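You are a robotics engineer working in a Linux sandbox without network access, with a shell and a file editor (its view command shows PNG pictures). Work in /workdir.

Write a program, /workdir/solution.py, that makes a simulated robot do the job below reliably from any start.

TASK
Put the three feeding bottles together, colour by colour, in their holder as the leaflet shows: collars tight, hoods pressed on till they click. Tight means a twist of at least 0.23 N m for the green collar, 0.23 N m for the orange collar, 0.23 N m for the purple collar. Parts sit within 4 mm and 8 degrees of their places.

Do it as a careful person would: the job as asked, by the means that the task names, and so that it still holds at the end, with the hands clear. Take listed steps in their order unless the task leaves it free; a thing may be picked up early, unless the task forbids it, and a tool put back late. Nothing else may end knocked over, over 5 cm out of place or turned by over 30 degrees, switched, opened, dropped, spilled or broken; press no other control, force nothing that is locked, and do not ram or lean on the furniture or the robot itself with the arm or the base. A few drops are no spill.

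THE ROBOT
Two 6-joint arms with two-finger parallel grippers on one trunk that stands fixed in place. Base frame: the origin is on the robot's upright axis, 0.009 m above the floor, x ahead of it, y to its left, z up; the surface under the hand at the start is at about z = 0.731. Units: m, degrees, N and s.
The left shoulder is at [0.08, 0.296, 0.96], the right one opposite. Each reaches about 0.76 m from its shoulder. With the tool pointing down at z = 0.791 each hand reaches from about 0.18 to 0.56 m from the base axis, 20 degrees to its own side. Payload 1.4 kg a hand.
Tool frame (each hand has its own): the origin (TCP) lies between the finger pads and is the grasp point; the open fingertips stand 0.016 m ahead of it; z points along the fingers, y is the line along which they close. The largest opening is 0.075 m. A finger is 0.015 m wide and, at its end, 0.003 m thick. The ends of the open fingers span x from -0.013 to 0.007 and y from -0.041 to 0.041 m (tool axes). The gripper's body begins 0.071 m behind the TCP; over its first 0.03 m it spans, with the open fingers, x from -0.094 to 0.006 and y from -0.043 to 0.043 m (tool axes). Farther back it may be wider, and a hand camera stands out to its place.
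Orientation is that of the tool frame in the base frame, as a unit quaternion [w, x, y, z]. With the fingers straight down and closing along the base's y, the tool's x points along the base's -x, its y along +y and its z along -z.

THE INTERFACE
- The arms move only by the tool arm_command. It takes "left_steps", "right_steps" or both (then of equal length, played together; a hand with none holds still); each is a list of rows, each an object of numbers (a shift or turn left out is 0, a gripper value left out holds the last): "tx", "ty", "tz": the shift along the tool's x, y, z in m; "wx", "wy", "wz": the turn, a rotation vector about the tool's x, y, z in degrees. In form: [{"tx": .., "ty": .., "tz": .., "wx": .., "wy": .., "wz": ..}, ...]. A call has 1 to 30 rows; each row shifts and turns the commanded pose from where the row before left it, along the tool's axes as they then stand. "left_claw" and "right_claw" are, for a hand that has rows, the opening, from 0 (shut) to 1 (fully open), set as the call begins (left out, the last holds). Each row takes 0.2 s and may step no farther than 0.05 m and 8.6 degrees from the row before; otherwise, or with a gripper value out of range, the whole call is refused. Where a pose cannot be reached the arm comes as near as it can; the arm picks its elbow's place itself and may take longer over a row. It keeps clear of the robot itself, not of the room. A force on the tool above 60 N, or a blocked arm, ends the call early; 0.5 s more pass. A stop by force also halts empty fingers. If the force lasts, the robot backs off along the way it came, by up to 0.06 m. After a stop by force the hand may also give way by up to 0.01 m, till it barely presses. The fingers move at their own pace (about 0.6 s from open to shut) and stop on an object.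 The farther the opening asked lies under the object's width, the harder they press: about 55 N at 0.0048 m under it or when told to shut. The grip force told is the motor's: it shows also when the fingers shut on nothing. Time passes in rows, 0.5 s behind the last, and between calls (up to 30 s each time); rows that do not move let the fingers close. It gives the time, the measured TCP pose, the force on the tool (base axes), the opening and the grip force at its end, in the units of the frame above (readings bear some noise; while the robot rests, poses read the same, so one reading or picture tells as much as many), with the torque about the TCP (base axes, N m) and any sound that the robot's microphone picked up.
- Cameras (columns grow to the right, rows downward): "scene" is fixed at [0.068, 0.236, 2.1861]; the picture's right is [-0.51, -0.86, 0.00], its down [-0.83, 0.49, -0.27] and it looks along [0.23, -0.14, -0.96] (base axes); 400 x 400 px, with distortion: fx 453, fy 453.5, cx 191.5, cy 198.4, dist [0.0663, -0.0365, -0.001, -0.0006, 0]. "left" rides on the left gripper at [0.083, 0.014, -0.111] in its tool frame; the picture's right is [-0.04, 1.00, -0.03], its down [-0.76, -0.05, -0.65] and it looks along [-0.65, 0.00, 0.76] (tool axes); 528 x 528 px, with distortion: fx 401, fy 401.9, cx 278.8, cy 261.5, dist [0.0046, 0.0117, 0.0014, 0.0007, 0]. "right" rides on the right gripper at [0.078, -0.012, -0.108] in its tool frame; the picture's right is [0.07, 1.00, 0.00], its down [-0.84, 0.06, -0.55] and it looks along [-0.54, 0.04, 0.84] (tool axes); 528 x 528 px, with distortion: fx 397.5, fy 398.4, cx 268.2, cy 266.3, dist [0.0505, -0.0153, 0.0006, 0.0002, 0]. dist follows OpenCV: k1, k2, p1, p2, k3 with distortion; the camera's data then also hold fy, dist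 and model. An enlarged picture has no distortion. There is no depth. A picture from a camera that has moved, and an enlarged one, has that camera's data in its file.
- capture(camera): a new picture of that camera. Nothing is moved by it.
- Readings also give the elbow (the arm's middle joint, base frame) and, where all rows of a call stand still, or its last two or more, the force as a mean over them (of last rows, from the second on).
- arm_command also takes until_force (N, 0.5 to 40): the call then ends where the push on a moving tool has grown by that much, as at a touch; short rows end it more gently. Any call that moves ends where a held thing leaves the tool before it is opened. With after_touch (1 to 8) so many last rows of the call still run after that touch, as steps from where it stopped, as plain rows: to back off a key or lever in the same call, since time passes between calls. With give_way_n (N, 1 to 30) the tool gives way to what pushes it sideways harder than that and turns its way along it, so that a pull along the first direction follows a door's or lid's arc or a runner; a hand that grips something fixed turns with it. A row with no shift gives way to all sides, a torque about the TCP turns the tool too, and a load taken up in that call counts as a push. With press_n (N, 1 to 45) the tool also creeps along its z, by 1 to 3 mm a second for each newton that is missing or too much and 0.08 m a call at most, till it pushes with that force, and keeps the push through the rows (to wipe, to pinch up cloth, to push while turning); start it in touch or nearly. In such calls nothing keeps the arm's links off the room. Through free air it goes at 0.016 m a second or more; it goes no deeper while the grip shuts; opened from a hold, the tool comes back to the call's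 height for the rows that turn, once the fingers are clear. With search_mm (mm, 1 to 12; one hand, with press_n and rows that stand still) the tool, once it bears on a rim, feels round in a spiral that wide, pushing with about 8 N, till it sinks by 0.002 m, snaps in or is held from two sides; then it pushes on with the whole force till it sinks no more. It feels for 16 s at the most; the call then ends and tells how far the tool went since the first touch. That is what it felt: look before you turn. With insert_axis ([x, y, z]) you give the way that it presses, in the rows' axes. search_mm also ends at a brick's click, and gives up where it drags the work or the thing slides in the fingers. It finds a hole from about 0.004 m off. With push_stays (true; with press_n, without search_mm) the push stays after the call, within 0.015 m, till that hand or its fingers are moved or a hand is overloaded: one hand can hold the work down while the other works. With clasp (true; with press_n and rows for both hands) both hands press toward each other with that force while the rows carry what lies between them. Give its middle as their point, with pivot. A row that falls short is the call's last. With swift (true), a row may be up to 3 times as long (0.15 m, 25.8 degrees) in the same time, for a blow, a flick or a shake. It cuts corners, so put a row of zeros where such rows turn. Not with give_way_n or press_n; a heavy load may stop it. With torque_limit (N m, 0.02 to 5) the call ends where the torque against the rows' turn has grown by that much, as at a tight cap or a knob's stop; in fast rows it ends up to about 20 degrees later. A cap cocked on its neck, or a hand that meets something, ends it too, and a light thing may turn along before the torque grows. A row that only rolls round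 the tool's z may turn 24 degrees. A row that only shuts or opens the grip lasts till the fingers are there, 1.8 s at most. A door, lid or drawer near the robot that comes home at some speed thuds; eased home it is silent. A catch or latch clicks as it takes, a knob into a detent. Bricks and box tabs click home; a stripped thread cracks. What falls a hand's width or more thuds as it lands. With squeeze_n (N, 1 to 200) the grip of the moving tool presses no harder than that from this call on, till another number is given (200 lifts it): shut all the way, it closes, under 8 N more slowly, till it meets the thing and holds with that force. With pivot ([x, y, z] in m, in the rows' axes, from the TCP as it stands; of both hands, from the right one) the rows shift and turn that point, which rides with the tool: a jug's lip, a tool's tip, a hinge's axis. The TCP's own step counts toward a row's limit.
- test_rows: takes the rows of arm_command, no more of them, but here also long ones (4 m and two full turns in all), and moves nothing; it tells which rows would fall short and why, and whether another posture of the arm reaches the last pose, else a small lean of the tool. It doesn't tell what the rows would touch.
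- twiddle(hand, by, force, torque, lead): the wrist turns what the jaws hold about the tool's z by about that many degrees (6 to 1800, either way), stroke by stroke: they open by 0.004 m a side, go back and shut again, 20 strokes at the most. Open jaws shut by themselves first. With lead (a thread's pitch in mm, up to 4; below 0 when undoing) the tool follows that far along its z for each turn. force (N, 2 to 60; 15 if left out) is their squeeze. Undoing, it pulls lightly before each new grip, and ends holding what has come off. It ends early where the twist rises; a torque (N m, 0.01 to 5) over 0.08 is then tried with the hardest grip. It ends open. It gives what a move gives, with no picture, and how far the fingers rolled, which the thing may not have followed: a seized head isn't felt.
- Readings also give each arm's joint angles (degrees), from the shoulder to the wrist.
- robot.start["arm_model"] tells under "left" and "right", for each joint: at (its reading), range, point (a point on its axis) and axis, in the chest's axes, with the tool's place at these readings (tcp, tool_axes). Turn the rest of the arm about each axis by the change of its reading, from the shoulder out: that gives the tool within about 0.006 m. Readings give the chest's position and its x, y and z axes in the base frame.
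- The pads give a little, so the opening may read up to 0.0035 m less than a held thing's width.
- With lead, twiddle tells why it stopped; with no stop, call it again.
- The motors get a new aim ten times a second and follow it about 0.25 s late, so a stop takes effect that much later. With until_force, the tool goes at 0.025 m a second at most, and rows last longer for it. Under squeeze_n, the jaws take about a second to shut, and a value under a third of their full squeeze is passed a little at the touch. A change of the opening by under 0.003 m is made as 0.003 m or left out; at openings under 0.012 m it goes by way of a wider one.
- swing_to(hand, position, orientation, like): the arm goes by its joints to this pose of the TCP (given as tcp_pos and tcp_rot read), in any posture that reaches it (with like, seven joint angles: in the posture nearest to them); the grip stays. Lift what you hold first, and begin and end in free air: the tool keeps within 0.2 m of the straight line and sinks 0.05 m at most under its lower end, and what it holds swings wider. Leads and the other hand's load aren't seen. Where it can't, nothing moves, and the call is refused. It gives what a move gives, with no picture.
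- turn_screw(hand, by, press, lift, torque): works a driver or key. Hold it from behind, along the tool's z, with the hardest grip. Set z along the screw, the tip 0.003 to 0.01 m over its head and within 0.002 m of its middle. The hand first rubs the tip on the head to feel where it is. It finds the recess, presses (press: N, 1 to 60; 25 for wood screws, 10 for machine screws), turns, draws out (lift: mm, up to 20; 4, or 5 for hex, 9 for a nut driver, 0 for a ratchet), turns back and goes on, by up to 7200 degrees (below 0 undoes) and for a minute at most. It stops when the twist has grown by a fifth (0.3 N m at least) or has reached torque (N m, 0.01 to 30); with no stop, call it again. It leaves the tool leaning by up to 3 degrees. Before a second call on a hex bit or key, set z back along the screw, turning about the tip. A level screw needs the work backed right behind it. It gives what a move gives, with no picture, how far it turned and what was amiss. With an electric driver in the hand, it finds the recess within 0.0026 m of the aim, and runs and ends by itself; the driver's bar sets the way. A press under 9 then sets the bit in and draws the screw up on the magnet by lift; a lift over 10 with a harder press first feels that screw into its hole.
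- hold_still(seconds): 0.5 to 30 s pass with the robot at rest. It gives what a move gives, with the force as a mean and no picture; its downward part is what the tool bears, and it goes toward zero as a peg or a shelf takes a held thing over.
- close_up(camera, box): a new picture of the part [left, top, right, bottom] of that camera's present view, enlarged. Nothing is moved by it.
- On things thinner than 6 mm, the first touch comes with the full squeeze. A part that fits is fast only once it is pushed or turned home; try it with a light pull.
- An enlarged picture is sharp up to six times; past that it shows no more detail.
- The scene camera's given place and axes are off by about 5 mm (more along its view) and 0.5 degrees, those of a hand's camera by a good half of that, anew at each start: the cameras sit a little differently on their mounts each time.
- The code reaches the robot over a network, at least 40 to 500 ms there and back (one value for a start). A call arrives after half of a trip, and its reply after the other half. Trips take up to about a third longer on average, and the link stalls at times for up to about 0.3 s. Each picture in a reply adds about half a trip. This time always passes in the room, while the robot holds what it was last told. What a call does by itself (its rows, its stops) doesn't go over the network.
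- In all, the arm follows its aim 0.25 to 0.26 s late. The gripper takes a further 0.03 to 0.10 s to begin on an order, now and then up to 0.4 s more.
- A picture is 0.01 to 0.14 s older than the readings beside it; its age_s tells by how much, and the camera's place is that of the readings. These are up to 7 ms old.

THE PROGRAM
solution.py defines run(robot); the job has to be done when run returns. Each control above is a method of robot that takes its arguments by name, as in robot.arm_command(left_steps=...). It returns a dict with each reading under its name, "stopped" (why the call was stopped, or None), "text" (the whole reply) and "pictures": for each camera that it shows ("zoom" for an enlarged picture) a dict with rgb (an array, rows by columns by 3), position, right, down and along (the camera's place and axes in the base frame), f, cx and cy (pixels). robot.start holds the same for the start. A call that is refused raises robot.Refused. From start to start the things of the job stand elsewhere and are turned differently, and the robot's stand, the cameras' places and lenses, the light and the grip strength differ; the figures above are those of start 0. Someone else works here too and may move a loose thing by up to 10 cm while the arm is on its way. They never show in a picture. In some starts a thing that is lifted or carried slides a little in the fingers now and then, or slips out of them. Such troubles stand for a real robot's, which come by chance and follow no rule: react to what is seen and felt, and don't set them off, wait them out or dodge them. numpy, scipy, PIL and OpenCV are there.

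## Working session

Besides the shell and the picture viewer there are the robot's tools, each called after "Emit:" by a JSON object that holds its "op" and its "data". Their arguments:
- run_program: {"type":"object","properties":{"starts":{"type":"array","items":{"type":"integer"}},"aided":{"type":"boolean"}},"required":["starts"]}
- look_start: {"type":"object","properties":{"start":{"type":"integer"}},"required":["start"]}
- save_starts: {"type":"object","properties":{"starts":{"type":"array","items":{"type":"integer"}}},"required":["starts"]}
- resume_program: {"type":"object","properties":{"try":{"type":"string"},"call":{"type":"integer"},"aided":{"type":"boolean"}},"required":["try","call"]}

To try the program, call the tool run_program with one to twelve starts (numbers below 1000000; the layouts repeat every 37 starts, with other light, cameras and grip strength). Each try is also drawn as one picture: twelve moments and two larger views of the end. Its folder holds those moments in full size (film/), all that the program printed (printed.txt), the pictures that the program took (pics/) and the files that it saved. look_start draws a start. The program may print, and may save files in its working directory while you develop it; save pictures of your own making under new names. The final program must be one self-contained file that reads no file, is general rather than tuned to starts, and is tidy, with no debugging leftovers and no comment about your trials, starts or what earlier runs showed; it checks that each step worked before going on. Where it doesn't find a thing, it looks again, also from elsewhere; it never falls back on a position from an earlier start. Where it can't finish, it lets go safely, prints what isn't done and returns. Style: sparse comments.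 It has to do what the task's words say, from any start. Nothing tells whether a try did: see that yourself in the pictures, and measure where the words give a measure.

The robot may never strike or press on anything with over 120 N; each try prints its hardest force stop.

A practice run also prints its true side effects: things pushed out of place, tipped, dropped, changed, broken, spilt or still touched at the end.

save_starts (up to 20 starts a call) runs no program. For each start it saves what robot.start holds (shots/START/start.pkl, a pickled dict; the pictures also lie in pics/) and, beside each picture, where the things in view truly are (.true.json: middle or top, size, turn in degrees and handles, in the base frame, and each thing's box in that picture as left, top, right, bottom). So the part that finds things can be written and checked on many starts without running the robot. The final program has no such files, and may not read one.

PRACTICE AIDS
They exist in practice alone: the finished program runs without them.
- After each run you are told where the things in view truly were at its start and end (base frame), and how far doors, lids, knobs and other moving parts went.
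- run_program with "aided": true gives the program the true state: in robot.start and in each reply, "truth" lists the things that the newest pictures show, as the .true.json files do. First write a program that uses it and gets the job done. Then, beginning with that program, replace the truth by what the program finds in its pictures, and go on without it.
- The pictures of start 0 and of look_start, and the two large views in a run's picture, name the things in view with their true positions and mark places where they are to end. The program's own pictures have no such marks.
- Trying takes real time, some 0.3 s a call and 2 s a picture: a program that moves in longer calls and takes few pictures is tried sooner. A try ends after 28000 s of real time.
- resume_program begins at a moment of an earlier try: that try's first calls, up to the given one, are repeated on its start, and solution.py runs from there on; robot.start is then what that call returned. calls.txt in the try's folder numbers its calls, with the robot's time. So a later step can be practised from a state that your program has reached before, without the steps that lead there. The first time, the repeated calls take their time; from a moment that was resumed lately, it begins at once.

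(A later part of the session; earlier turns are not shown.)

View /workdir/tmp/a.png

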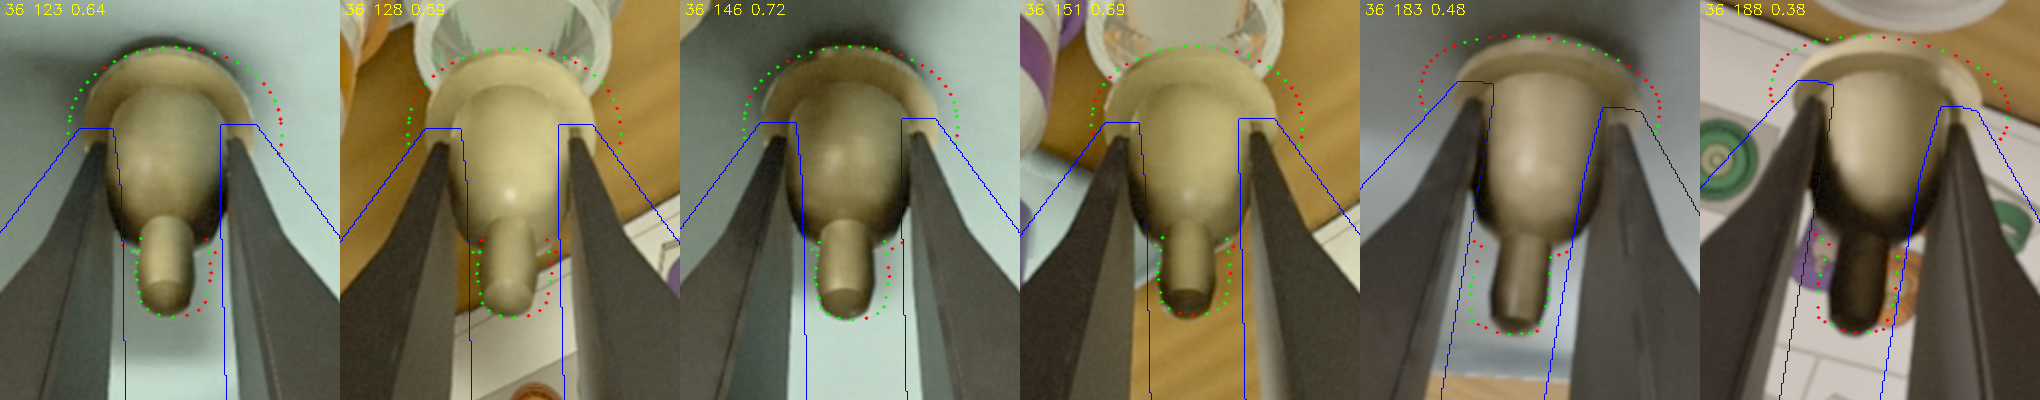

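```bash
cd /workdir; ls; wc -l src/*; cat build.sh; cat src/a_geometry.py src/b_vision.py
```

```text
L
T
__pycache__
build.sh
dev
pics
runs
shots
solution.py
src
start0
tmp
  123 src/a_geometry.py
  282 src/b_vision.py
  245 src/c_world.py
  178 src/d_arm.py
  187 src/e_look.py
  296 src/f_job.py
 1311 total
#!/bin/bash
# ./build.sh final | dev [experiment.py]
cd /workdir
if [ "$1" = final ]; then cat src/*.py | grep -v '#DEV' > solution.py
else cat src/*.py dev/hooks.py $2 > solution.py; fi
python3 -m py_compile solution.py
"""Assembles three feeding bottles in their holder: bottles, nipples, collars, hoods."""
import copy

import cv2
import numpy as np
from scipy.ndimage import gaussian_filter1d, uniform_filter1d
from scipy.spatial.transform import Rotation

DEG = np.pi / 180
UP = np.array([0.0, 0.0, 1.0])
COLOURS = ("green", "orange", "purple")


class Trouble(Exception):
    """A step did not work."""


# ---------------------------------------------------------------- geometry

def unit(v):
    return v / np.maximum(np.linalg.norm(v, axis=-1, keepdims=True), 1e-12)


def rot(v):
    return cv2.Rodrigues(np.asarray(v, float))[0]


def rotvec(R):
    return Rotation.from_matrix(R).as_rotvec()


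def pose(p=(0, 0, 0), R=np.eye(3)):
    T = np.eye(4)
    T[:3, :3], T[:3, 3] = R, p
    return T


def inv(T):
    return pose(-T[:3, :3].T @ T[:3, 3], T[:3, :3].T)


def apply(T, X):
    return np.asarray(X) @ T[:3, :3].T + T[:3, 3]


def turned(T, w, about):
    """T turned by the rotation vector w about a point."""
    return pose(about - rot(w) @ about, rot(w)) @ T


def swing(a, b):
    """The shortest rotation vector that takes direction a to b."""
    c = np.cross(a, b)
    n = np.linalg.norm(c)
    if n < 1e-9:
        return np.zeros(3) if a @ b > 0 else np.pi * unit(np.cross(a, [1, 0.3, 0]))
    return c / n * np.arctan2(n, a @ b)


def flat(a, b):
    return np.hypot(a[0] - b[0], a[1] - b[1])


# ---------------------------------------------------------------- kinematics

FLIP = np.diag([-1.0, 1.0, -1.0])
LINKS = np.array([[0, 0, 0], [0.02, 0, 0], [0, 0, 0.264], [0.245, 0, 0.06], [0, 0, -0.074], [0, 0, 0]])
AXES = np.eye(3)[[2, 1, 1, 1, 0, 2]]
ZERO = np.array([0, 0, 90, 90, 0, 0]) * DEG
TOOL = pose([-0.044, 0, -0.1663], FLIP)
LOW = np.array([-120, -60, 35, -85, -85, -115]) * DEG
HIGH = np.array([120, 110, 160, 86, 85, 115]) * DEG


def chain(base, q):
    """The tool pose, and a point and the direction of each joint's axis."""
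    T, points, axes = pose(base), [], []
    for link, axis, angle in zip(LINKS, AXES, q - ZERO):
        T = T @ pose(link, rot(axis * angle))
        points.append(T[:3, 3])
        axes.append(T[:3, :3] @ axis)
    return T @ TOOL, np.array(points), np.array(axes)


def inverse(base, T):
    """Joint angles for one or many tool poses."""
    W = T @ inv(TOOL)
    x, y, z = np.moveaxis(W[..., :3, 3] - base, -1, 0)
    yaw = np.arctan2(y, x)
    c, s = np.cos(yaw)[..., None], np.sin(yaw)[..., None]
    out, side = c * W[..., 0, :3] + s * W[..., 1, :3], c * W[..., 1, :3] - s * W[..., 0, :3]
    pitch = np.arctan2(out[..., 2], W[..., 2, 2])
    r = np.hypot(x, y) - LINKS[1, 0] - LINKS[4, 2] * np.sin(pitch)
    z = z - LINKS[4, 2] * np.cos(pitch)
    a, b = LINKS[2, 2], np.linalg.norm(LINKS[3])
    bend = np.arccos(np.clip((r * r + z * z - a * a - b * b) / (2 * a * b), -1, 1))
    shoulder = np.arctan2(r, z) - np.arctan2(b * np.sin(bend), a + b * np.cos(bend))
    elbow = bend + np.arctan2(LINKS[3, 2], LINKS[3, 0])
    return np.stack([yaw, shoulder, elbow, pitch + np.pi - shoulder - elbow,
                     -np.arcsin(np.clip(side[..., 2], -1, 1)), np.arctan2(side[..., 0], side[..., 1])], -1)


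def slack(q):
    return np.minimum(q - LOW, HIGH - q).min(-1)


def jacobian(base, q):
    T, points, axes = chain(base, q)
    return np.vstack([np.cross(axes, T[:3, 3] - points).T, axes.T])


def gravity_torque(base, q):
    T, points, axes = chain(base, q)
    centres = np.vstack([(points[:-1] + points[1:]) / 2, apply(T, [-0.035, 0, -0.095])])
    weights = np.triu(np.ones((6, 6))) * [0, 12, 9, 4.5, 4, 6]
    return -np.cross(axes, weights @ centres - weights.sum(1)[:, None] * points)[:, 2]


def attitude(heading, tilt, roll=0.0):
    """Fingers down, leaning forward by tilt toward the heading; they close level if roll is 0."""
    return rot(UP * heading) @ rot([0, -tilt, 0]) @ FLIP @ rot(UP * roll)


# ---------------------------------------------------------------- outlines in pictures

class Shape:
    """A solid of revolution at nominal size; its profile (radius, height in mm) runs up the outside."""

    def __init__(self, profile, painted=None, creases=()):
        self.p = p = np.array(profile, float) / 1000
        self.radius, self.height = p.max(0)
        self.middle = UP * self.height / 2
        self.solid = cv2.fillPoly(np.zeros((600, 200), np.uint8), [np.int32(np.round(p * 5000 + [0, 10]))], 1)
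        self.d = d = unit(np.diff(p, axis=0))
        self.n = n = d[:, ::-1] * [1, -1]
        faces = np.arange(len(d))
        self.paint = np.isin(faces, faces if painted is None else painted)
        self.crease = np.isin(faces, creases)
        self.convex = (n * np.roll(d, 1, 0)).sum(1) > 0.01
        counts = np.maximum(1, np.linalg.norm(np.diff(p, axis=0), axis=1) / 0.002).astype(int)
        self.along = np.concatenate([i + (np.arange(m) + 0.5) / m for i, m in enumerate(counts)])
        self.around = np.array([(i, a) for i in faces[1:]
                                for a in np.linspace(0, 2 * np.pi, int(p[i, 0] * 3000), endpoint=False)])

    def inside(self, X):
        return self.solid[np.clip(X[..., 2] * 5000 + 10.5, 0, 599).astype(int),
                          np.clip(np.hypot(X[..., 0], X[..., 1]) * 5000 + 0.5, 0, 199).astype(int)] > 0

    def blocks(self, X, D):
        return self.inside(X + np.arange(0.001, 0.08, 0.001)[:, None, None] * D).any(0)

    @staticmethod
    def spun(rz, angle):
        return np.c_[rz[:, 0] * np.cos(angle), rz[:, 0] * np.sin(angle), rz[:, 1]]

    def points(self, at, angle):
        return self.spun(np.array([np.interp(at, np.arange(len(self.p)), v) for v in self.p.T]).T, angle)

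    def outline(self, eye):
        """Visible edge points, their outward normals across the view, and which of them bound the colour."""
        rho, n = np.hypot(*eye[:2]), self.n
        k = n[:, 1] * (eye[2] - self.p[:-1, 1]) - n[:, 0] * self.p[:-1, 0]
        flank = np.repeat(self.along[(np.abs(k) < n[:, 0] * rho)[self.along.astype(int)]], 2)
        f = flank.astype(int)
        fa = np.arccos(-k[f] / n[f, 0] / rho) * (-1) ** np.arange(len(f))
        i, a = self.around[:, 0].astype(int), self.around[:, 1]
        below, above = (n[j, 0] * rho * np.cos(a) + k[j] > 0 for j in (i - 1, i))
        rim = (below != above) & self.convex[i]
        border = (below & above) * (1 * self.paint[i - 1] - self.paint[i])
        keep = rim | (border != 0) | (below & above & self.crease[i])
        paint = np.r_[self.paint[f], (rim & self.paint[i - below] | (border != 0))[keep]]
        i, border = i[keep], np.r_[0 * f, border[keep]]
        at, a = np.r_[flank, i], np.r_[fa, a[keep]] + np.arctan2(eye[1], eye[0])
        X = self.points(at, a)
        N = self.spun(np.r_[n[f], unit(n[i - 1] + n[i])], a)
        D = unit(eye - X)
        M = unit(np.cross(D, np.r_[self.spun(self.d[f], a[:len(f)]), np.cross(UP, X[len(f):])]))
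        M *= np.sign(np.where(border, M[:, 2] * border, (M * N).sum(1)))[:, None]
        shown = ~self.blocks(X + 0.0005 * N, D)
        paint &= (border != 0) | ~self.blocks(X + 0.0012 * M, -D)
        self.last = np.c_[at, a][shown]  #DEV
        return X[shown], M[shown], paint[shown]

    def skin(self, eye):
        """Points spread over the visible coloured surface, and the area that each shows."""
        at = self.along[self.paint[self.along.astype(int)]]
        at, a = np.repeat(at, 12), np.arange(12 * len(at)) * 0.53
        X, N = self.points(at, a), self.spun(self.n[at.astype(int)], a)
        area = (unit(eye - X) * N).sum(1) * np.hypot(X[:, 0], X[:, 1])
        shown = (area > 0) & ~self.blocks(X + 0.0005 * N, unit(eye - X))
        return X[shown], area[shown]


SHAPES = {
    "ring": Shape([(28, 0), (32, 0), (32, 22), (30.5, 22), (25.5, 19), (25.5, 0), (28, 0)], creases=(2, 4)),
    "bottle": Shape([(0, 0), (23.2, 0), (25, 1.8), (25, 54), (25, 71.9), (25, 73.7), (19.1, 84.2), (19.1, 100),
                     (15.9, 100), (15.9, 85), (0, 85)], painted=(3,), creases=(8,)),
    "nipple": Shape([(0, 4), (18.5, 4), (18.5, 6), (12.8, 6), (12.8, 17), (12.2, 21), (10.5, 24.4), (7.9, 26.8),
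                     (5, 27.8), (5.6, 35), (4.8, 39.6), (0, 41.2)]),
    "collar": Shape([(20, 0), (24.2, 0), (24.2, 14.4), (21.5, 14.4), (21.5, 20), (13.3, 20), (13.3, 15), (20, 15)],
                    creases=(4, 5)),
    "hood": Shape([(0, 0), (24.05, 0), (24.05, 37.7), (23.7, 39.8), (22.8, 41.6), (20.5, 43.1), (10, 44.7), (0, 45.3)]),
}
KEYS = {"green": (-1, 0.95, 0.05), "orange": (0.9, -0.45, -0.45), "purple": (0.3, -1.25, 0.95),
        "cream": (0.9, 0.4, -1.3)}
FINGER = np.array([(0.007, 0, 0.016), (0.007, 0.003, 0.016), (-0.007, 0, 0.016), (-0.007, 0.003, 0.016),
                   (0.008, 0, -0.06), (0.008, 0.025, -0.055), (-0.095, 0, -0.05), (-0.095, 0.025, -0.055)])
FINGERTIP = np.array([0.007, 0.0012, 0.0145])


def keyed(rgb, colour):
    """How strongly pixels show a colour, whatever their brightness."""
    return np.log(rgb + 12) @ np.float32(KEYS[colour])


def colour_cast(rgb):
    """The tint of the whitest tenth of a picture."""
    px = np.float32(rgb[:400:3, ::3]).reshape(-1, 3)
    px = px[px.max(1) < 250]
    white = px[px.min(1) >= np.percentile(px.min(1), 90)].mean(0) / [0.95, 1, 0.99]
    return np.clip(white / white.mean(), 0.85, 1.15)


def camera_pose(pic):
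    return pose(pic["position"], rot(rotvec(np.array([pic["right"], pic["down"], pic["along"]]).T)))


class Match:
    """A shape fitted to a picture: pose T in the camera frame, edge points X and their planes of sight N."""

    def __init__(self, T, X=(), N=(), w=(), quality=0.0, shown=0.0):
        self.T, self.X, self.N, self.w, self.quality, self.shown = T, X, N, w, quality, shown


class Picture:
    """A hand camera's picture. Poses here are in its frame, with lengths divided by the set's scale."""

    def __init__(self, pic, mount, opening, cast):
        self.img = np.float32(pic["rgb"] / cast)
        self.size = np.array(self.img.shape[1::-1])
        self.f = np.array([pic["f"], pic.get("fy", pic["f"])])
        self.c = np.array([pic["cx"], pic["cy"]])
        self.dist = np.array(pic.get("dist", np.zeros(5)), float)
        self.slopes = {}
        self.free = np.ones(self.img.shape[:2], np.uint8)
        body = [(x, y, z) for x in (0.004, -0.09) for y in (-0.06, 0.06) for z in (-0.058, -0.1)]
        for part in (body, FINGER + [0, opening / 2, 0], (FINGER + [0, opening / 2, 0]) * [1, -1, 1]):
            cv2.fillConvexPoly(self.free, cv2.convexHull(np.int32(self.project(apply(inv(mount), part)))), 0)
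        self.free = cv2.erode(self.free, np.ones((9, 9), np.uint8), borderValue=0)

    def project(self, x):
        u, v = np.moveaxis(x[..., :2] / np.maximum(x[..., 2:], 1e-3), -1, 0)
        k1, k2, p1, p2, k3 = self.dist
        r = np.minimum(u * u + v * v, 1.3)
        g = 1 + r * (k1 + r * (k2 + r * k3)) + 2 * np.clip(p1 * v + p2 * u, -0.01, 0.01)
        return np.stack([u * g + p2 * r, v * g + p1 * r], -1) * self.f + self.c

    def rays(self, px):
        x = np.c_[(px - self.c) / self.f, np.ones(len(px))]
        for _ in range(4):
            x[:, :2] += (px - self.project(x)) / self.f
        return unit(x)

    def at(self, image, px):
        u, v = np.clip(np.round(px), 0, self.size - 1).astype(int).T
        return image[v, u]

    def visible(self, shape, T, others=()):
        """The outline less what the fingers, the frame and other things hide, and the share that is left."""
        X, M, paint = shape.outline(inv(T)[:3, 3])
        x, m = apply(T, X), M @ T[:3, :3].T
        ok = self.open_to(x, others)
        self.last = shape.last[ok]  #DEV
        return X[ok], x[ok], m[ok], paint[ok], ok.mean() if len(ok) else 0.0

    def open_to(self, x, others):
        ok = (x[:, 2] > 0.03) & (self.at(self.free, self.project(x)) > 0)
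        d, far = unit(x), np.linalg.norm(x, axis=1)
        for shape, T in others:
            c, r = apply(T, shape.middle), np.hypot(shape.radius, shape.height / 2)
            near = ok & (np.linalg.norm(np.cross(d, c), axis=1) < r)
            if near.any():
                t = np.minimum(d[near] @ c + np.arange(-r, r, 0.002)[:, None], far[near] - 0.003)
                ok[near] = ~shape.inside(apply(inv(T), t[..., None] * d[near])).any(0)
        return ok

    def scores(self, shape, colour, T, reach, others=()):
        """How well the outline fits when shifted by up to reach steps of two pixels."""
        if colour not in self.slopes:
            K = cv2.GaussianBlur(keyed(self.img, colour), (0, 0), 2.5)
            g = (np.dstack(np.gradient(K)[::-1]) * -6 * self.free[..., None])[::2, ::2]
            self.slopes[colour] = np.pad(g / (np.linalg.norm(g, axis=2, keepdims=True) + 0.1),
                                         ((80, 80), (80, 80), (0, 0)))
        _, x, m, paint, shown = self.visible(shape, T, others)
        x, m = x[paint][::2], m[paint][::2]
        px = self.project(x)
        total = np.zeros((2 * reach + 1,) * 2, np.float32)
        for (u, v), n in zip(np.round(px / 2).astype(int) + 80, np.float32(unit(self.project(x + 1e-4 * m) - px))):
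            total += np.maximum(self.slopes[colour][v - reach:v + reach + 1, u - reach:u + reach + 1] @ n, 0) ** 3
        return total / max(len(x), 20) * min(1, shown / 0.6)

    def shift(self, x, by):
        """The turn about the camera that shifts the point x in the picture."""
        return pose(R=rot(swing(unit(x), self.rays(self.project(x)[None] + by)[0])))

    def peaks(self, shape, colour, T, reach, others=(), count=1):
        S = self.scores(shape, colour, T, reach, others)
        for _ in range(count):
            _, score, _, where = cv2.minMaxLoc(S)
            cv2.circle(S, where, 8, 0, -1)
            c = apply(T, shape.middle)
            yield score, pose(apply(self.shift(c, 2 * (np.array(where) - reach)), c) - c) @ T

    def edges(self, shape, colour, T, reach, others):
        """For each outline point, the best edge within reach pixels across it."""
        X, x, m, paint, shown = self.visible(shape, T, others)
        if (paint.sum() if colour else len(paint)) < 12:
            return None
        px, tangent = self.project(x), unit(np.cross(m, x))
        t = unit(self.project(x + 1e-4 * tangent) - px)
        n = t[:, ::-1] * [-1, 1]
        k = np.arange(-reach - 4, reach + 4.1, 0.5)
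        line = px[:, None] + k[:, None] * n[:, None]
        rgb = sum(cv2.remap(self.img, np.float32(line + j * t[:, None]), None, cv2.INTER_LINEAR,
                            borderMode=cv2.BORDER_REPLICATE) for j in (-1, 0, 1)) / 3
        G = 2 * np.linalg.norm(gaussian_filter1d(rgb, 1.5, axis=1, order=1), axis=2)
        W, own = G / (G + 5), None
        if colour:
            K = uniform_filter1d(keyed(rgb, colour), 3, axis=1)
            inner, outer = np.roll(K, 4, 1), np.roll(K, -4, 1)
            own = max(np.median(K[paint].max(1)), 0.2)
            W[paint] *= (np.clip((inner - outer) / 0.2, 0, 1) * np.clip((inner / own - 0.3) / 0.25, 0, 1))[paint]
        W *= (G >= np.roll(G, 1, 1)) & (G > np.roll(G, -1, 1)) & (np.abs(k) <= reach)
        i, j = np.arange(len(W)), np.argmax(W * np.exp(-0.5 * (k / reach) ** 2), 1).clip(1, len(k) - 2)
        a, b, c = G[i, j - 1], G[i, j], G[i, j + 1]
        found = k[j] + np.clip(0.25 * (c - a) / np.maximum(2 * b - a - c, 1e-3), -0.5, 0.5)
        N = unit(np.cross(self.rays(px + found[:, None] * n), tangent))
        return X, N, W[i, j], paint, own, shown

    def misses(self, match, T):
        """Pixel misses of a match's edges at the pose T, and their slopes by shift and turn."""
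        x = match.X @ T[:3, :3].T
        per = self.f[0] / np.linalg.norm(x + T[:3, 3], axis=1)
        return (match.N * (x + T[:3, 3])).sum(1) * per, np.c_[match.N, np.cross(x, match.N)] * per[:, None]

    def fit(self, shape, colour, T, others=(), lean=0.01, reaches=(6, 4, 2.5, 2)):
        """Draws the pose onto the edges; lean is how far the given axis may be off."""
        axis = T[:3, 2]
        for reach in reaches:
            found = self.edges(shape, colour, T, reach, others)
            if found is None:
                return Match(T)
            X, N, strength, paint, own, shown = found
            match = Match(T, X, N, shown=shown)
            match.idx = self.last  #DEV
            for _ in range(4):
                r, J = self.misses(match, T)
                match.w = strength ** 2 / (1 + (r / (0.3 * reach)) ** 2) ** 2
                H, g = normal_equations(J, r, match.w)
                H += np.diag([1e4] * 3 + [lean ** -2] * 3)
                H[3:, 3:] += 1e8 * np.outer(T[:3, 2], T[:3, 2])
                g[3:] += swing(axis, T[:3, 2]) / lean ** 2
                step = -np.linalg.solve(H, g)
                match.T = T = pose(T[:3, 3] + step[:3], rot(step[3:]) @ T[:3, :3])
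        good = (np.abs(self.misses(match, T)[0]) < 1.2) & (strength > 0.15)
        match.quality = np.average(good, weights=1 + paint)
        if colour:
            skin, area = shape.skin(inv(T)[:3, 3])
            area = area * self.open_to(apply(T, skin), others) + 1e-12
            match.quality *= np.average(keyed(self.at(self.img, self.project(apply(T, skin))), colour) > 0.35 * own,
                                        weights=area)
        match.good = good  #DEV
        return match

    def find(self, shape, colour, T, reach, others=(), lean=0.01):
        """The best match within reach pixels of a pose."""
        guesses = [T] + [G for _, G in self.peaks(shape, colour, T, min(int(reach / 2), 78), others, 2)]
        return max((self.fit(shape, colour, G, others, lean) for G in guesses),
                   key=lambda m: m.quality * min(1, m.shown / 0.4))

    def fingertips(self, mount, opening):
        """The shift of the camera on its mount that the two fingertips show, and how surely."""
        dark = np.log(cv2.GaussianBlur(self.img, (0, 0), 0.7).max(2) + 15)
        rays, sure, half = [], [], opening / 2 + FINGERTIP[1]
        for side in (1, -1):
            corners = np.array([(0, 0, 0), (0, -1.2, 0), (0, 1.2, 0), (0, 4, -14), (-12, 3, -14), (-12, -1.2, 0)])
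            px = self.project(apply(inv(mount), (FINGERTIP + [0, opening / 2, 0] + corners / 1000) * [1, side, 1]))
            hull = cv2.convexHull(np.int32((px - px[0] + [14.5, 9.5]) * 8))
            mask = cv2.resize(cv2.fillConvexPoly(np.ones((192, 232), np.float32), hull, 0), (29, 24),
                              interpolation=cv2.INTER_AREA)
            patch = cv2.getRectSubPix(dark, (89, 84), (px[0, 0], px[0, 1] + 2.5))
            S = cv2.matchTemplate(patch, cv2.GaussianBlur(mask, (0, 0), 1), cv2.TM_CCOEFF_NORMED)
            _, score, _, where = cv2.minMaxLoc(cv2.resize(S, None, fx=5, fy=5, interpolation=cv2.INTER_CUBIC))
            rays.append(mount[:3, :3] @ self.rays(px[:1] - 30 + (np.array(where) - 2) / 5)[0])
            sure.append(score)
        far = np.linalg.lstsq(np.c_[rays[0], -rays[1]], [0, 2 * half, 0], rcond=None)[0]
        return FINGERTIP * [1, 0, 1] - mount[:3, 3] - far @ rays / 2, min(sure)


def normal_equations(J, r, w):
    """Of a weighted edge fit, allowing for a blur that swells or shrinks the whole outline a little."""
    mean, total = w @ J, w.sum() + 1 / 0.25 ** 2
    return J.T @ (J * w[:, None]) - np.outer(mean, mean) / total, J.T @ (w * r) - mean * (w @ r) / total
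```

```bash
cd /workdir; cat src/c_world.py
```

```text
# ---------------------------------------------------------------- the map and the arms' true geometry

LEVELS = {"tray": 0.0, "table": -0.004, "holder": 0.0043}
PLAY = np.array([0.2, 0.1, 0.08, 0.12, 0.15, 0.12]) * DEG


class Unknown:
    """Numbers to be estimated, with the spread of their prior."""

    def __init__(self, value, spread):
        self.x = np.array(value, float)
        self.prior, self.spread = self.x.copy(), np.array(spread, float)


class Thing:
    """A part or ring. With a level it stands upright there and is a landmark; with a carrier it rides on that."""

    def __init__(self, kind, colour):
        self.kind, self.colour, self.shape = kind, colour, SHAPES[kind]
        self.place, self.R, self.level, self.carrier = None, np.eye(3), None, None

    def __str__(self):
        return self.kind if self.kind == "nipple" else f"{self.colour} {self.kind}"

    @property
    def p(self):
        return self.place.x + self.carrier.p if self.carrier else self.place.x

    @property
    def T(self):
        return pose(self.p, self.R)

    @property
    def middle(self):
        return apply(self.T, self.shape.middle)


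class Calibration:
    """How an arm truly stands at given readings: joint offsets, base shift and turn, sag and camera mount."""

    def __init__(self, base, mount):
        self.base, self.given_mount, self.tips, self.casts = base, mount, [], []
        self.error = Unknown(np.zeros(20), np.r_[np.array([1, 1, 1.5, 3, 3, 3]) * DEG, [0.01] * 3,
                                                 np.array([0.4, 1.2, 0.2]) * DEG, np.array([0.04, 0.25]) * DEG,
                                                 [0.003] * 3, [0.4 * DEG] * 3])
        self.error.x[12:14] = self.error.prior[12:14] = np.array([0.05, 0.45]) * DEG

    def note_fingertips(self, shift, sure):
        if sure > 0.8 and np.abs(shift).max() < 0.012:
            self.tips.append(shift)
            self.error.prior[14:17] = np.median(self.tips, 0)
            self.error.spread[14:17] = 0.0006 if len(self.tips) > 2 else 0.002

    @property
    def mount(self):
        return pose(self.error.x[14:17], rot(self.error.x[17:20])) @ self.given_mount

    @property
    def stand(self):
        return pose(self.error.x[6:9]) @ turned(np.eye(4), self.error.x[9:12], self.base)

    def loads(self, q):
        return gravity_torque(self.base, q)[:, None] * np.repeat(np.eye(2), 3, 0)

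    def offsets(self, q):
        return self.error.x[:6] + self.loads(q) @ self.error.x[12:14]

    def tool(self, q):
        return self.stand @ chain(self.base, q + self.offsets(q))[0]

    def joints(self, T):
        """The readings at which the tool truly has the pose T (or each of many similar poses)."""
        q = inverse(self.base, inv(self.stand) @ T)
        return q - self.offsets(np.median(q.reshape(-1, 6), 0))

    def camera(self, q):
        """The camera's pose, and its shift and turn (own axes) by the errors and by the joints' play."""
        tool, points, axes = chain(self.base, q + self.offsets(q))
        C = tool @ self.mount

        def turn(axes, points):
            return np.c_[np.cross(axes, C[:3, 3] - points) @ C[:3, :3], axes @ C[:3, :3]].T

        def shift(axes):
            return np.c_[axes @ C[:3, :3], 0 * axes].T

        joints, own = turn(axes, points), tool[:3, :3].T
        return self.stand @ C, np.hstack([joints, shift(np.eye(3)), turn(np.eye(3), self.base),
                                          joints @ self.loads(q), shift(own), turn(own, tool[:3, 3]), joints])


class View:
    """A picture with the posture that it was taken in and the landmarks matched in it."""

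    def __init__(self, world, cal, pic, opening, load):
        self.world, self.cal, self.load = world, cal, load
        self.read = inverse(cal.base, camera_pose(pic) @ inv(cal.given_mount))
        cal.casts.append(colour_cast(pic["rgb"]))
        self.picture = Picture(pic, cal.mount, opening, np.median(cal.casts[:12], 0))
        self.play = Unknown(np.zeros(6), PLAY)
        self.matches, self.missed = {}, []

    @property
    def tool(self):
        return self.cal.tool(self.read + self.play.x)

    @property
    def camera(self):
        return self.tool @ self.cal.mount

    def seen(self, T):
        T = inv(self.camera) @ T
        return pose(T[:3, 3] / self.world.scale, T[:3, :3])

    def placed(self, T):
        return self.camera @ pose(T[:3, 3] * self.world.scale, T[:3, :3])

    def on_level(self, x, z):
        """Where the line of sight through x meets the height z."""
        C = self.camera
        d = C[:3, :3] @ unit(x)
        return C[:3, 3] + d * (z - C[2, 3]) / min(d[2], -0.05)

    def standing(self, shape, x, level):
        """The pose of an upright shape on a level, if its middle is seen toward x."""
        lift = shape.middle * self.world.scale
        return pose(self.on_level(x, self.world.height(level) + lift[2]) - lift)

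    def others(self, but=None):
        held = [(self.load.thing.shape, self.tool @ self.load.T)] if self.load and self.load.thing is not but else []
        return [(shape, self.seen(T)) for shape, T in [(t.shape, t.T) for t in self.world.things if t is not but] + held]


class World:
    def __init__(self):
        self.common = Unknown([1.0, 0.745], [0.06, 0.02])
        self.things, self.views = [], []
        self.bench = None

    @property
    def scale(self):
        return self.common.x[0]

    def height(self, level):
        return self.common.x[1] + LEVELS[level] * self.scale

    def remove(self, thing):
        """Takes a thing off the map; the views so far keep it as it stood."""
        former = copy.copy(thing)
        for view in self.views:
            if thing in view.matches:
                view.matches[former] = view.matches.pop(thing)
        self.things = [t for t in self.things if t is not thing]

    def put(self, thing, T, level=None, carrier=None):
        self.remove(thing)
        thing.place = Unknown(T[:3, 3] - (carrier.p if carrier else 0), [1.0] * 3)
        thing.R, thing.level, thing.carrier = np.eye(3) if level else T[:3, :3], level, carrier
        self.things.append(thing)

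    def adjust(self, rounds=2, tolerance=1.0):
        """Bundle adjustment of the landmarks, the scale and both arms over all views."""
        marks = list(dict.fromkeys(t for v in self.views for t in v.matches))
        unknowns = [self.common, *dict.fromkeys(v.cal.error for v in self.views),
                    *(t.place for t in marks), *(v.play for v in self.views)]
        ends = np.cumsum([len(u.x) for u in unknowns])
        index = {u: np.arange(e - len(u.x), e) for u, e in zip(unknowns, ends)}
        for _ in range(rounds):
            H = np.diag(np.concatenate([u.spread ** -2 for u in unknowns]))
            g = np.concatenate([(u.x - u.prior) / u.spread ** 2 for u in unknowns])
            for t in marks:
                i = np.r_[index[t.place][2], 0, 1]
                J = np.array([1, -LEVELS[t.level], -1]) / 0.0003
                r = (t.p[2] - self.height(t.level)) / 0.0003
                w = 1 / (1 + (r / 4 / tolerance) ** 2)
                H[np.ix_(i, i)] += w * np.outer(J, J)
                g[i] += w * J * r
            for v in self.views:
                C, moves = v.cal.camera(v.read + v.play.x)
                for t, match in v.matches.items():
                    T = inv(C) @ t.T
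                    T[:3, 3] /= self.scale
                    r, J = v.picture.misses(match, T)
                    match.miss = np.sqrt(np.average(r * r, weights=match.w))
                    Hm, gm = normal_equations(J, r, match.w)
                    D = np.zeros((6, 30))
                    D[:3, :26] = np.cross(T[:3, 3], moves[3:].T).T - moves[:3] / self.scale
                    D[3:, :26] = -moves[3:]
                    D[:3, 26:] = np.c_[C[:3, :3].T, -T[:3, 3]] / self.scale
                    i = np.r_[index[v.cal.error], index[v.play], index[t.place], 0]
                    w = 0.5 / (1 + (match.miss / tolerance) ** 2)
                    H[np.ix_(i, i)] += w * D.T @ Hm @ D
                    g[i] += w * D.T @ gm
            step = np.linalg.solve(H, g)
            for u in unknowns:
                u.x = u.x - step[index[u]]

    def prune(self):
        for v in self.views:
            v.matches = {t: m for t, m in v.matches.items() if m.miss < 1.5}

    def register(self, view, reach=10):
        """Matches the landmarks where they are expected in a view and adjusts everything to it."""
        picture, things, others = view.picture, self.things, view.others()
        marks = [i for i, t in enumerate(things) if t.level and picture.visible(*others[i])[-1] > 0.3]
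        if marks:
            total = sum(picture.scores(things[i].shape, things[i].colour, others[i][1], reach,
                                       others[:i] + others[i + 1:]) for i in marks)
            by = 2 * (np.array(cv2.minMaxLoc(cv2.GaussianBlur(total, (0, 0), reach / 12))[3]) - reach)
            turn = picture.shift(np.mean([unit(others[i][1][:3, 3]) for i in marks], 0), by * (total.max() > 0.03))
            others[:len(things)] = [(shape, turn @ T) for shape, T in others[:len(things)]]
        fits = {things[i]: picture.fit(things[i].shape, things[i].colour, others[i][1], others[:i] + others[i + 1:],
                                       reaches=(reach / 2, 3, 2, 2)) for i in marks}
        view.fits = fits  #DEV
        view.matches = {t: m for t, m in fits.items() if m.quality > 0.5 and m.shown > 0.25}
        if view not in self.views:
            self.views.append(view)
        self.adjust(1, 5)
        self.adjust(2)
        self.prune()
        view.missed = [t for t, m in fits.items() if t not in view.matches and m.shown > 0.55]

    def sweep(self, view, thing, level, riders=()):
        """Searches a whole view for an upright thing; riders are shapes that stand on it, with their heights."""
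        picture, shape, peaks, taken, found = view.picture, thing.shape, [], [], []
        grid = np.array([(u, v) for u in range(44, picture.size[0], 88) for v in range(44, picture.size[1], 88)])
        for ray in picture.rays(grid):
            T = view.standing(shape, ray, level)
            if flat(T[:3, 3], view.camera[:3, 3]) < 0.6:
                peaks += picture.peaks(shape, thing.colour, view.seen(T), 28, count=3)
        for score, T in sorted(peaks, key=lambda p: -p[0]):
            T = view.standing(shape, apply(T, shape.middle), level)
            if score < 0.06 or len(taken) == (9 if thing.kind == "nipple" else 5):
                break
            if all(flat(T[:3, 3], p) > 0.012 for p in taken):
                taken.append(T[:3, 3])
                others = [(rider, view.seen(pose(UP * rise) @ T)) for rider, rise in riders]
                match = picture.fit(shape, thing.colour, view.seen(T), others, lean=0.04)
                T = view.standing(shape, apply(match.T, shape.middle), level)
                size = np.linalg.norm(view.seen(T)[:3, 3]) / np.linalg.norm(match.T[:3, 3])
                if match.quality > 0.5 and match.shown > (0.3 if riders else 0.55) and 0.85 < size < 1.17:
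                    found.append(match)
        return found
```

```bash
cd /workdir; cat src/d_arm.py
```

```text
# ---------------------------------------------------------------- moving an arm

OPEN = 0.075
PAD = np.array([0.0, 0.0, 0.008])
STIFFNESS = np.array([80.0, 80, 80, 10, 10, 10])
SHAKE = np.array([0.7, 0.75, -1.2, 1.1, -1.1, -1.1]) * DEG
FADE = np.linspace(2.7, 1.4, 9)


class Arm:
    """Drives one arm along joint paths and keeps track of where it is aimed."""

    def __init__(self, robot, name):
        self.robot, self.name, self.side = robot, name, 1 if name == "left" else -1
        start = robot.start
        points = start["arm_model"][name]["point"]
        self.base = np.r_[points[0][:2], points[1][2]] + start["chest position"]
        self.note(start)
        self.cal = Calibration(self.base, inv(self.tcp(self.read)) @ camera_pose(start["pictures"][name]))
        self.aim, self.sent = self.read, self.tcp(self.read)
        self.droop, self.play = np.array([0, 0.1, 0.1, 0.1, 0, 0]) * DEG, np.zeros(6)
        self.load = None

    def tcp(self, q):
        return chain(self.base, q)[0]

    def note(self, reply):
        w, x, y, z = reply[self.name + "_tcp_rot"]
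        self.read = inverse(self.base, pose(reply[self.name + "_tcp_pos"], Rotation.from_quat([x, y, z, w]).as_matrix()))
        self.opening = reply[self.name + "_gripper_width"]
        self.force, self.moment = np.array(reply[self.name + "_force"]), np.array(reply[self.name + "_moment"])
        self.reply = reply
        return reply

    @property
    def tool(self):
        return self.cal.tool(self.read + self.play)

    def aim_for(self, T, force=np.zeros(3), at=np.zeros(3), twist=0.0):
        """The joint aim at which the soft arm truly has the pose T while it exerts a force and a twist."""
        q = self.cal.joints(T) - self.play
        wrench = np.r_[force, np.cross(at - T[:3, 3], force) + UP * twist]
        return q - self.droop + jacobian(self.base, q + self.cal.offsets(q)).T @ wrench / STIFFNESS

    def pressing(self, T, force):
        """The aim for pressing down with the pads at T: as hard as asked, or as the soft joints allow."""
        at = T[:3, 3]
        lever = (at - chain(self.base, self.cal.joints(T))[1][3]) * [1, 1, 0]
        way = unit(lever) * np.clip(3 * (np.linalg.norm(lever) - 0.04), 0, 0.14) - UP
        give = np.linalg.norm((self.tcp(self.aim_for(T, force * way, at)) - self.tcp(self.aim_for(T)))[:3, 3])
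        return self.aim_for(T, force * way * min(1, 0.21 / give), apply(T, PAD))

    def ramp(self, q, rows):
        return [self.aim + (q - self.aim) * (i + 1) / rows for i in range(rows)]

    def rows(self, path):
        """Rows for a path, rounded as the robot takes them, and the pose that they end in."""
        T, steps = self.sent, []
        for q in path:
            D = inv(T) @ self.tcp(q)
            steps.append(np.r_[D[:3, 3].round(4), (rotvec(D[:3, :3]) / DEG).round(2)])
            T = T @ pose(steps[-1][:3], rot(steps[-1][3:] * DEG))
        long = (np.linalg.norm(np.reshape(steps, (-1, 2, 3)), axis=2) > [0.049, 8.5]).any()
        rows = [dict(zip(("tx", "ty", "tz", "wx", "wy", "wz"), map(float, s))) for s in steps]
        return {self.name + "_steps": rows}, {"swift": True} if long else {}, T

    def allowed(self, path):
        picks = np.unique(np.linspace(0, len(path) - 1, 30).round().astype(int))
        return "fall short" not in self.robot.test_rows(**self.rows([path[i] for i in picks])[0])["text"]

    def follow(self, path, opening=None, **options):
        if opening is not None:
            options[self.name + "_claw"] = float(np.clip(opening / OPEN, 0, 1))
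        for i in range(0, len(path), 30):
            rows, pace, end = self.rows(path[i:i + 30])
            reply = self.note(self.robot.arm_command(**rows, **pace, **options))
            self.aim, self.sent = path[i:i + 30][-1], end
            if reply["stopped"] or "out of reach" in reply["text"]:
                self.anchor()
                raise Trouble(f"the {self.name} arm was stopped ({reply['stopped'] or 'out of reach'})")
        return reply

    def anchor(self):
        """Makes the aim known again by setting it to where the arm is."""
        self.aim, self.sent = self.read, self.tcp(self.read)
        x, y, z, w = Rotation.from_matrix(self.sent[:3, :3]).as_quat()
        try:
            self.note(self.robot.swing_to(hand=self.name, position=self.sent[:3, 3].tolist(), orientation=[w, x, y, z]))
        except self.robot.Refused:
            pass

    def eased(self, a, b, pace=1.0):
        """A joint path from a to b that starts and ends gently."""
        twist = jacobian(self.base, (a + b) / 2) @ (b - a)
        need = max(np.linalg.norm(twist[:3]) / 0.03, np.linalg.norm(twist[3:]) / (5.3 * DEG), np.abs(b - a).max() / (8 * DEG))
        n = int(need / pace) + 2
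        return [a + (b - a) * (1 - np.cos(np.pi * i / n)) / 2 for i in range(1, n + 1)]

    def travel(self, path, **options):
        self.follow(path, **options)
        self.play = np.zeros(6)

    def shaken(self, path):
        """Wiggles each joint along the path and fades out at its end, so that friction doesn't hold it aside."""
        size = SHAKE + np.eye(6)[1] * abs(gravity_torque(self.base, path[-1])[1]) * 0.09 * DEG
        sizes = np.r_[[2.5] * len(path), FADE, 0]
        return [q + size * k * (-1) ** i for i, (q, k) in enumerate(zip(path + path[-1:] * 10, sizes))]

    def glide(self, T, step=0.004, **options):
        """Goes straight and exactly to the true pose T."""
        A = self.cal.tool(self.aim + self.droop + self.play)
        way, w = T[:3, 3] - A[:3, 3], rotvec(T[:3, :3] @ A[:3, :3].T)
        n = min(int(max(np.linalg.norm(way) / step, np.linalg.norm(w) / (2 * DEG))) + 1, 20)
        self.follow(self.shaken([self.aim_for(pose(A[:3, 3] + way * i / n, rot(w * i / n) @ A[:3, :3]))
                                 for i in range(1, n + 1)]), **options)

    def settle(self, T, tolerance=0.0012, tries=3):
        """Comes to rest at T in free air, and learns how far the joints droop."""
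        for _ in range(tries):
            self.glide(T)
            self.droop = np.clip(0.7 * self.droop + 0.3 * (self.read - self.aim), -0.4 * DEG, 0.5 * DEG)
            log('settle', (self.tool[:3, 3] - T[:3, 3]) * 1000, (self.read - self.aim) / DEG)  #DEV
            if np.linalg.norm((self.tool[:3, 3] - T[:3, 3]) * [1, 1, 0.5]) < tolerance:
                break

    def jaws(self, opening, squeeze=200):
        self.follow([self.aim] * 2, opening, squeeze_n=squeeze)


# ---------------------------------------------------------------- keeping clear

FINGER_BALLS = np.array([(4, 13, 3), (-4, 13, 3), (4, 0, 6), (-15, 0, 6), (2, -18, 11), (-15, -18, 11),
                         (-33, -18, 11), (0, -36, 17), (-25, -36, 17), (-50, -36, 15), (-3, -55, 23),
                         (-30, -55, 23), (-58, -55, 23), (-85, -58, 22)]) / 1000
BODY_BALLS = np.array([(x, y, -85, 21) for x in (-10, -44, -78) for y in (-32, 0, 32)]
                      + [(-44, 0, -120, 36), (-44, 0, -166, 45), (15, 0, -118, 12), (38, 0, -118, 14),
                         (60, 0, -118, 16), (88, 0, -115, 28)]) / 1000


def hand_balls(opening):
    x, z, thick = FINGER_BALLS.T
    return np.vstack([np.c_[x, side * (opening + thick) / 2, z, thick / 2] for side in (1, -1)] + [BODY_BALLS])


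def arm_balls(base, q):
    """Balls round the forearm and wrist for one or many postures."""
    yaw, upper, fore, wrist = np.moveaxis(np.cumsum((q - ZERO)[..., :4] * [0, 1, 1, 1], -1) + q[..., :1] * [1, 0, 0, 0], -1, 0)

    def link(x, z, pitch):
        r = x * np.cos(pitch) + z * np.sin(pitch)
        return np.stack([r * np.cos(yaw), r * np.sin(yaw), z * np.cos(pitch) - x * np.sin(pitch), 0 * r], -1)

    elbow = np.r_[base, 0.045] + link(LINKS[1, 0], 0, 0 * yaw) + link(0, LINKS[2, 2], upper)
    reach = link(LINKS[3, 0], LINKS[3, 2], fore)
    return np.stack([elbow + reach * k / 4 for k in range(5)] + [elbow + reach + link(0.06, -0.074, wrist)], -2)


def box_gap(X, low, high):
    d = np.maximum(low - X, X - high)
    return np.linalg.norm(np.maximum(d, 0), axis=-1) + np.minimum(d.max(-1), 0)


def gaps(world, balls, ignore=()):
    """How far each ball (x, y, z, radius) is from the things, the leaflet and the beam under the shoulders."""
    X, s, floor = balls[..., :3], world.scale, world.height("tray")
    gap = box_gap(X, [-0.2, -0.52, 0.83], [0.15, 0.52, 0.9])
    for t in world.things:
        if t not in ignore:
            x = apply(inv(t.T), X)
            rz = np.stack([np.hypot(x[..., 0], x[..., 1]), x[..., 2]], -1)
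            gap = np.minimum(gap, box_gap(rz, [-1, 0], [t.shape.radius * s, t.shape.height * s]))
    if world.bench is not None:
        ahead, aside, up = np.moveaxis(apply(inv(world.bench), X), -1, 0)
        gap = np.minimum(gap, np.max([(0.13 + 0.5 * up - ahead) * 0.9, np.abs(aside) - 0.25, up - 0.28], 0))
    rim = np.where(balls[..., 3] > 0.006, 0.012, -0.008)
    return np.minimum(gap, X[..., 2] - floor - rim) - balls[..., 3]
```

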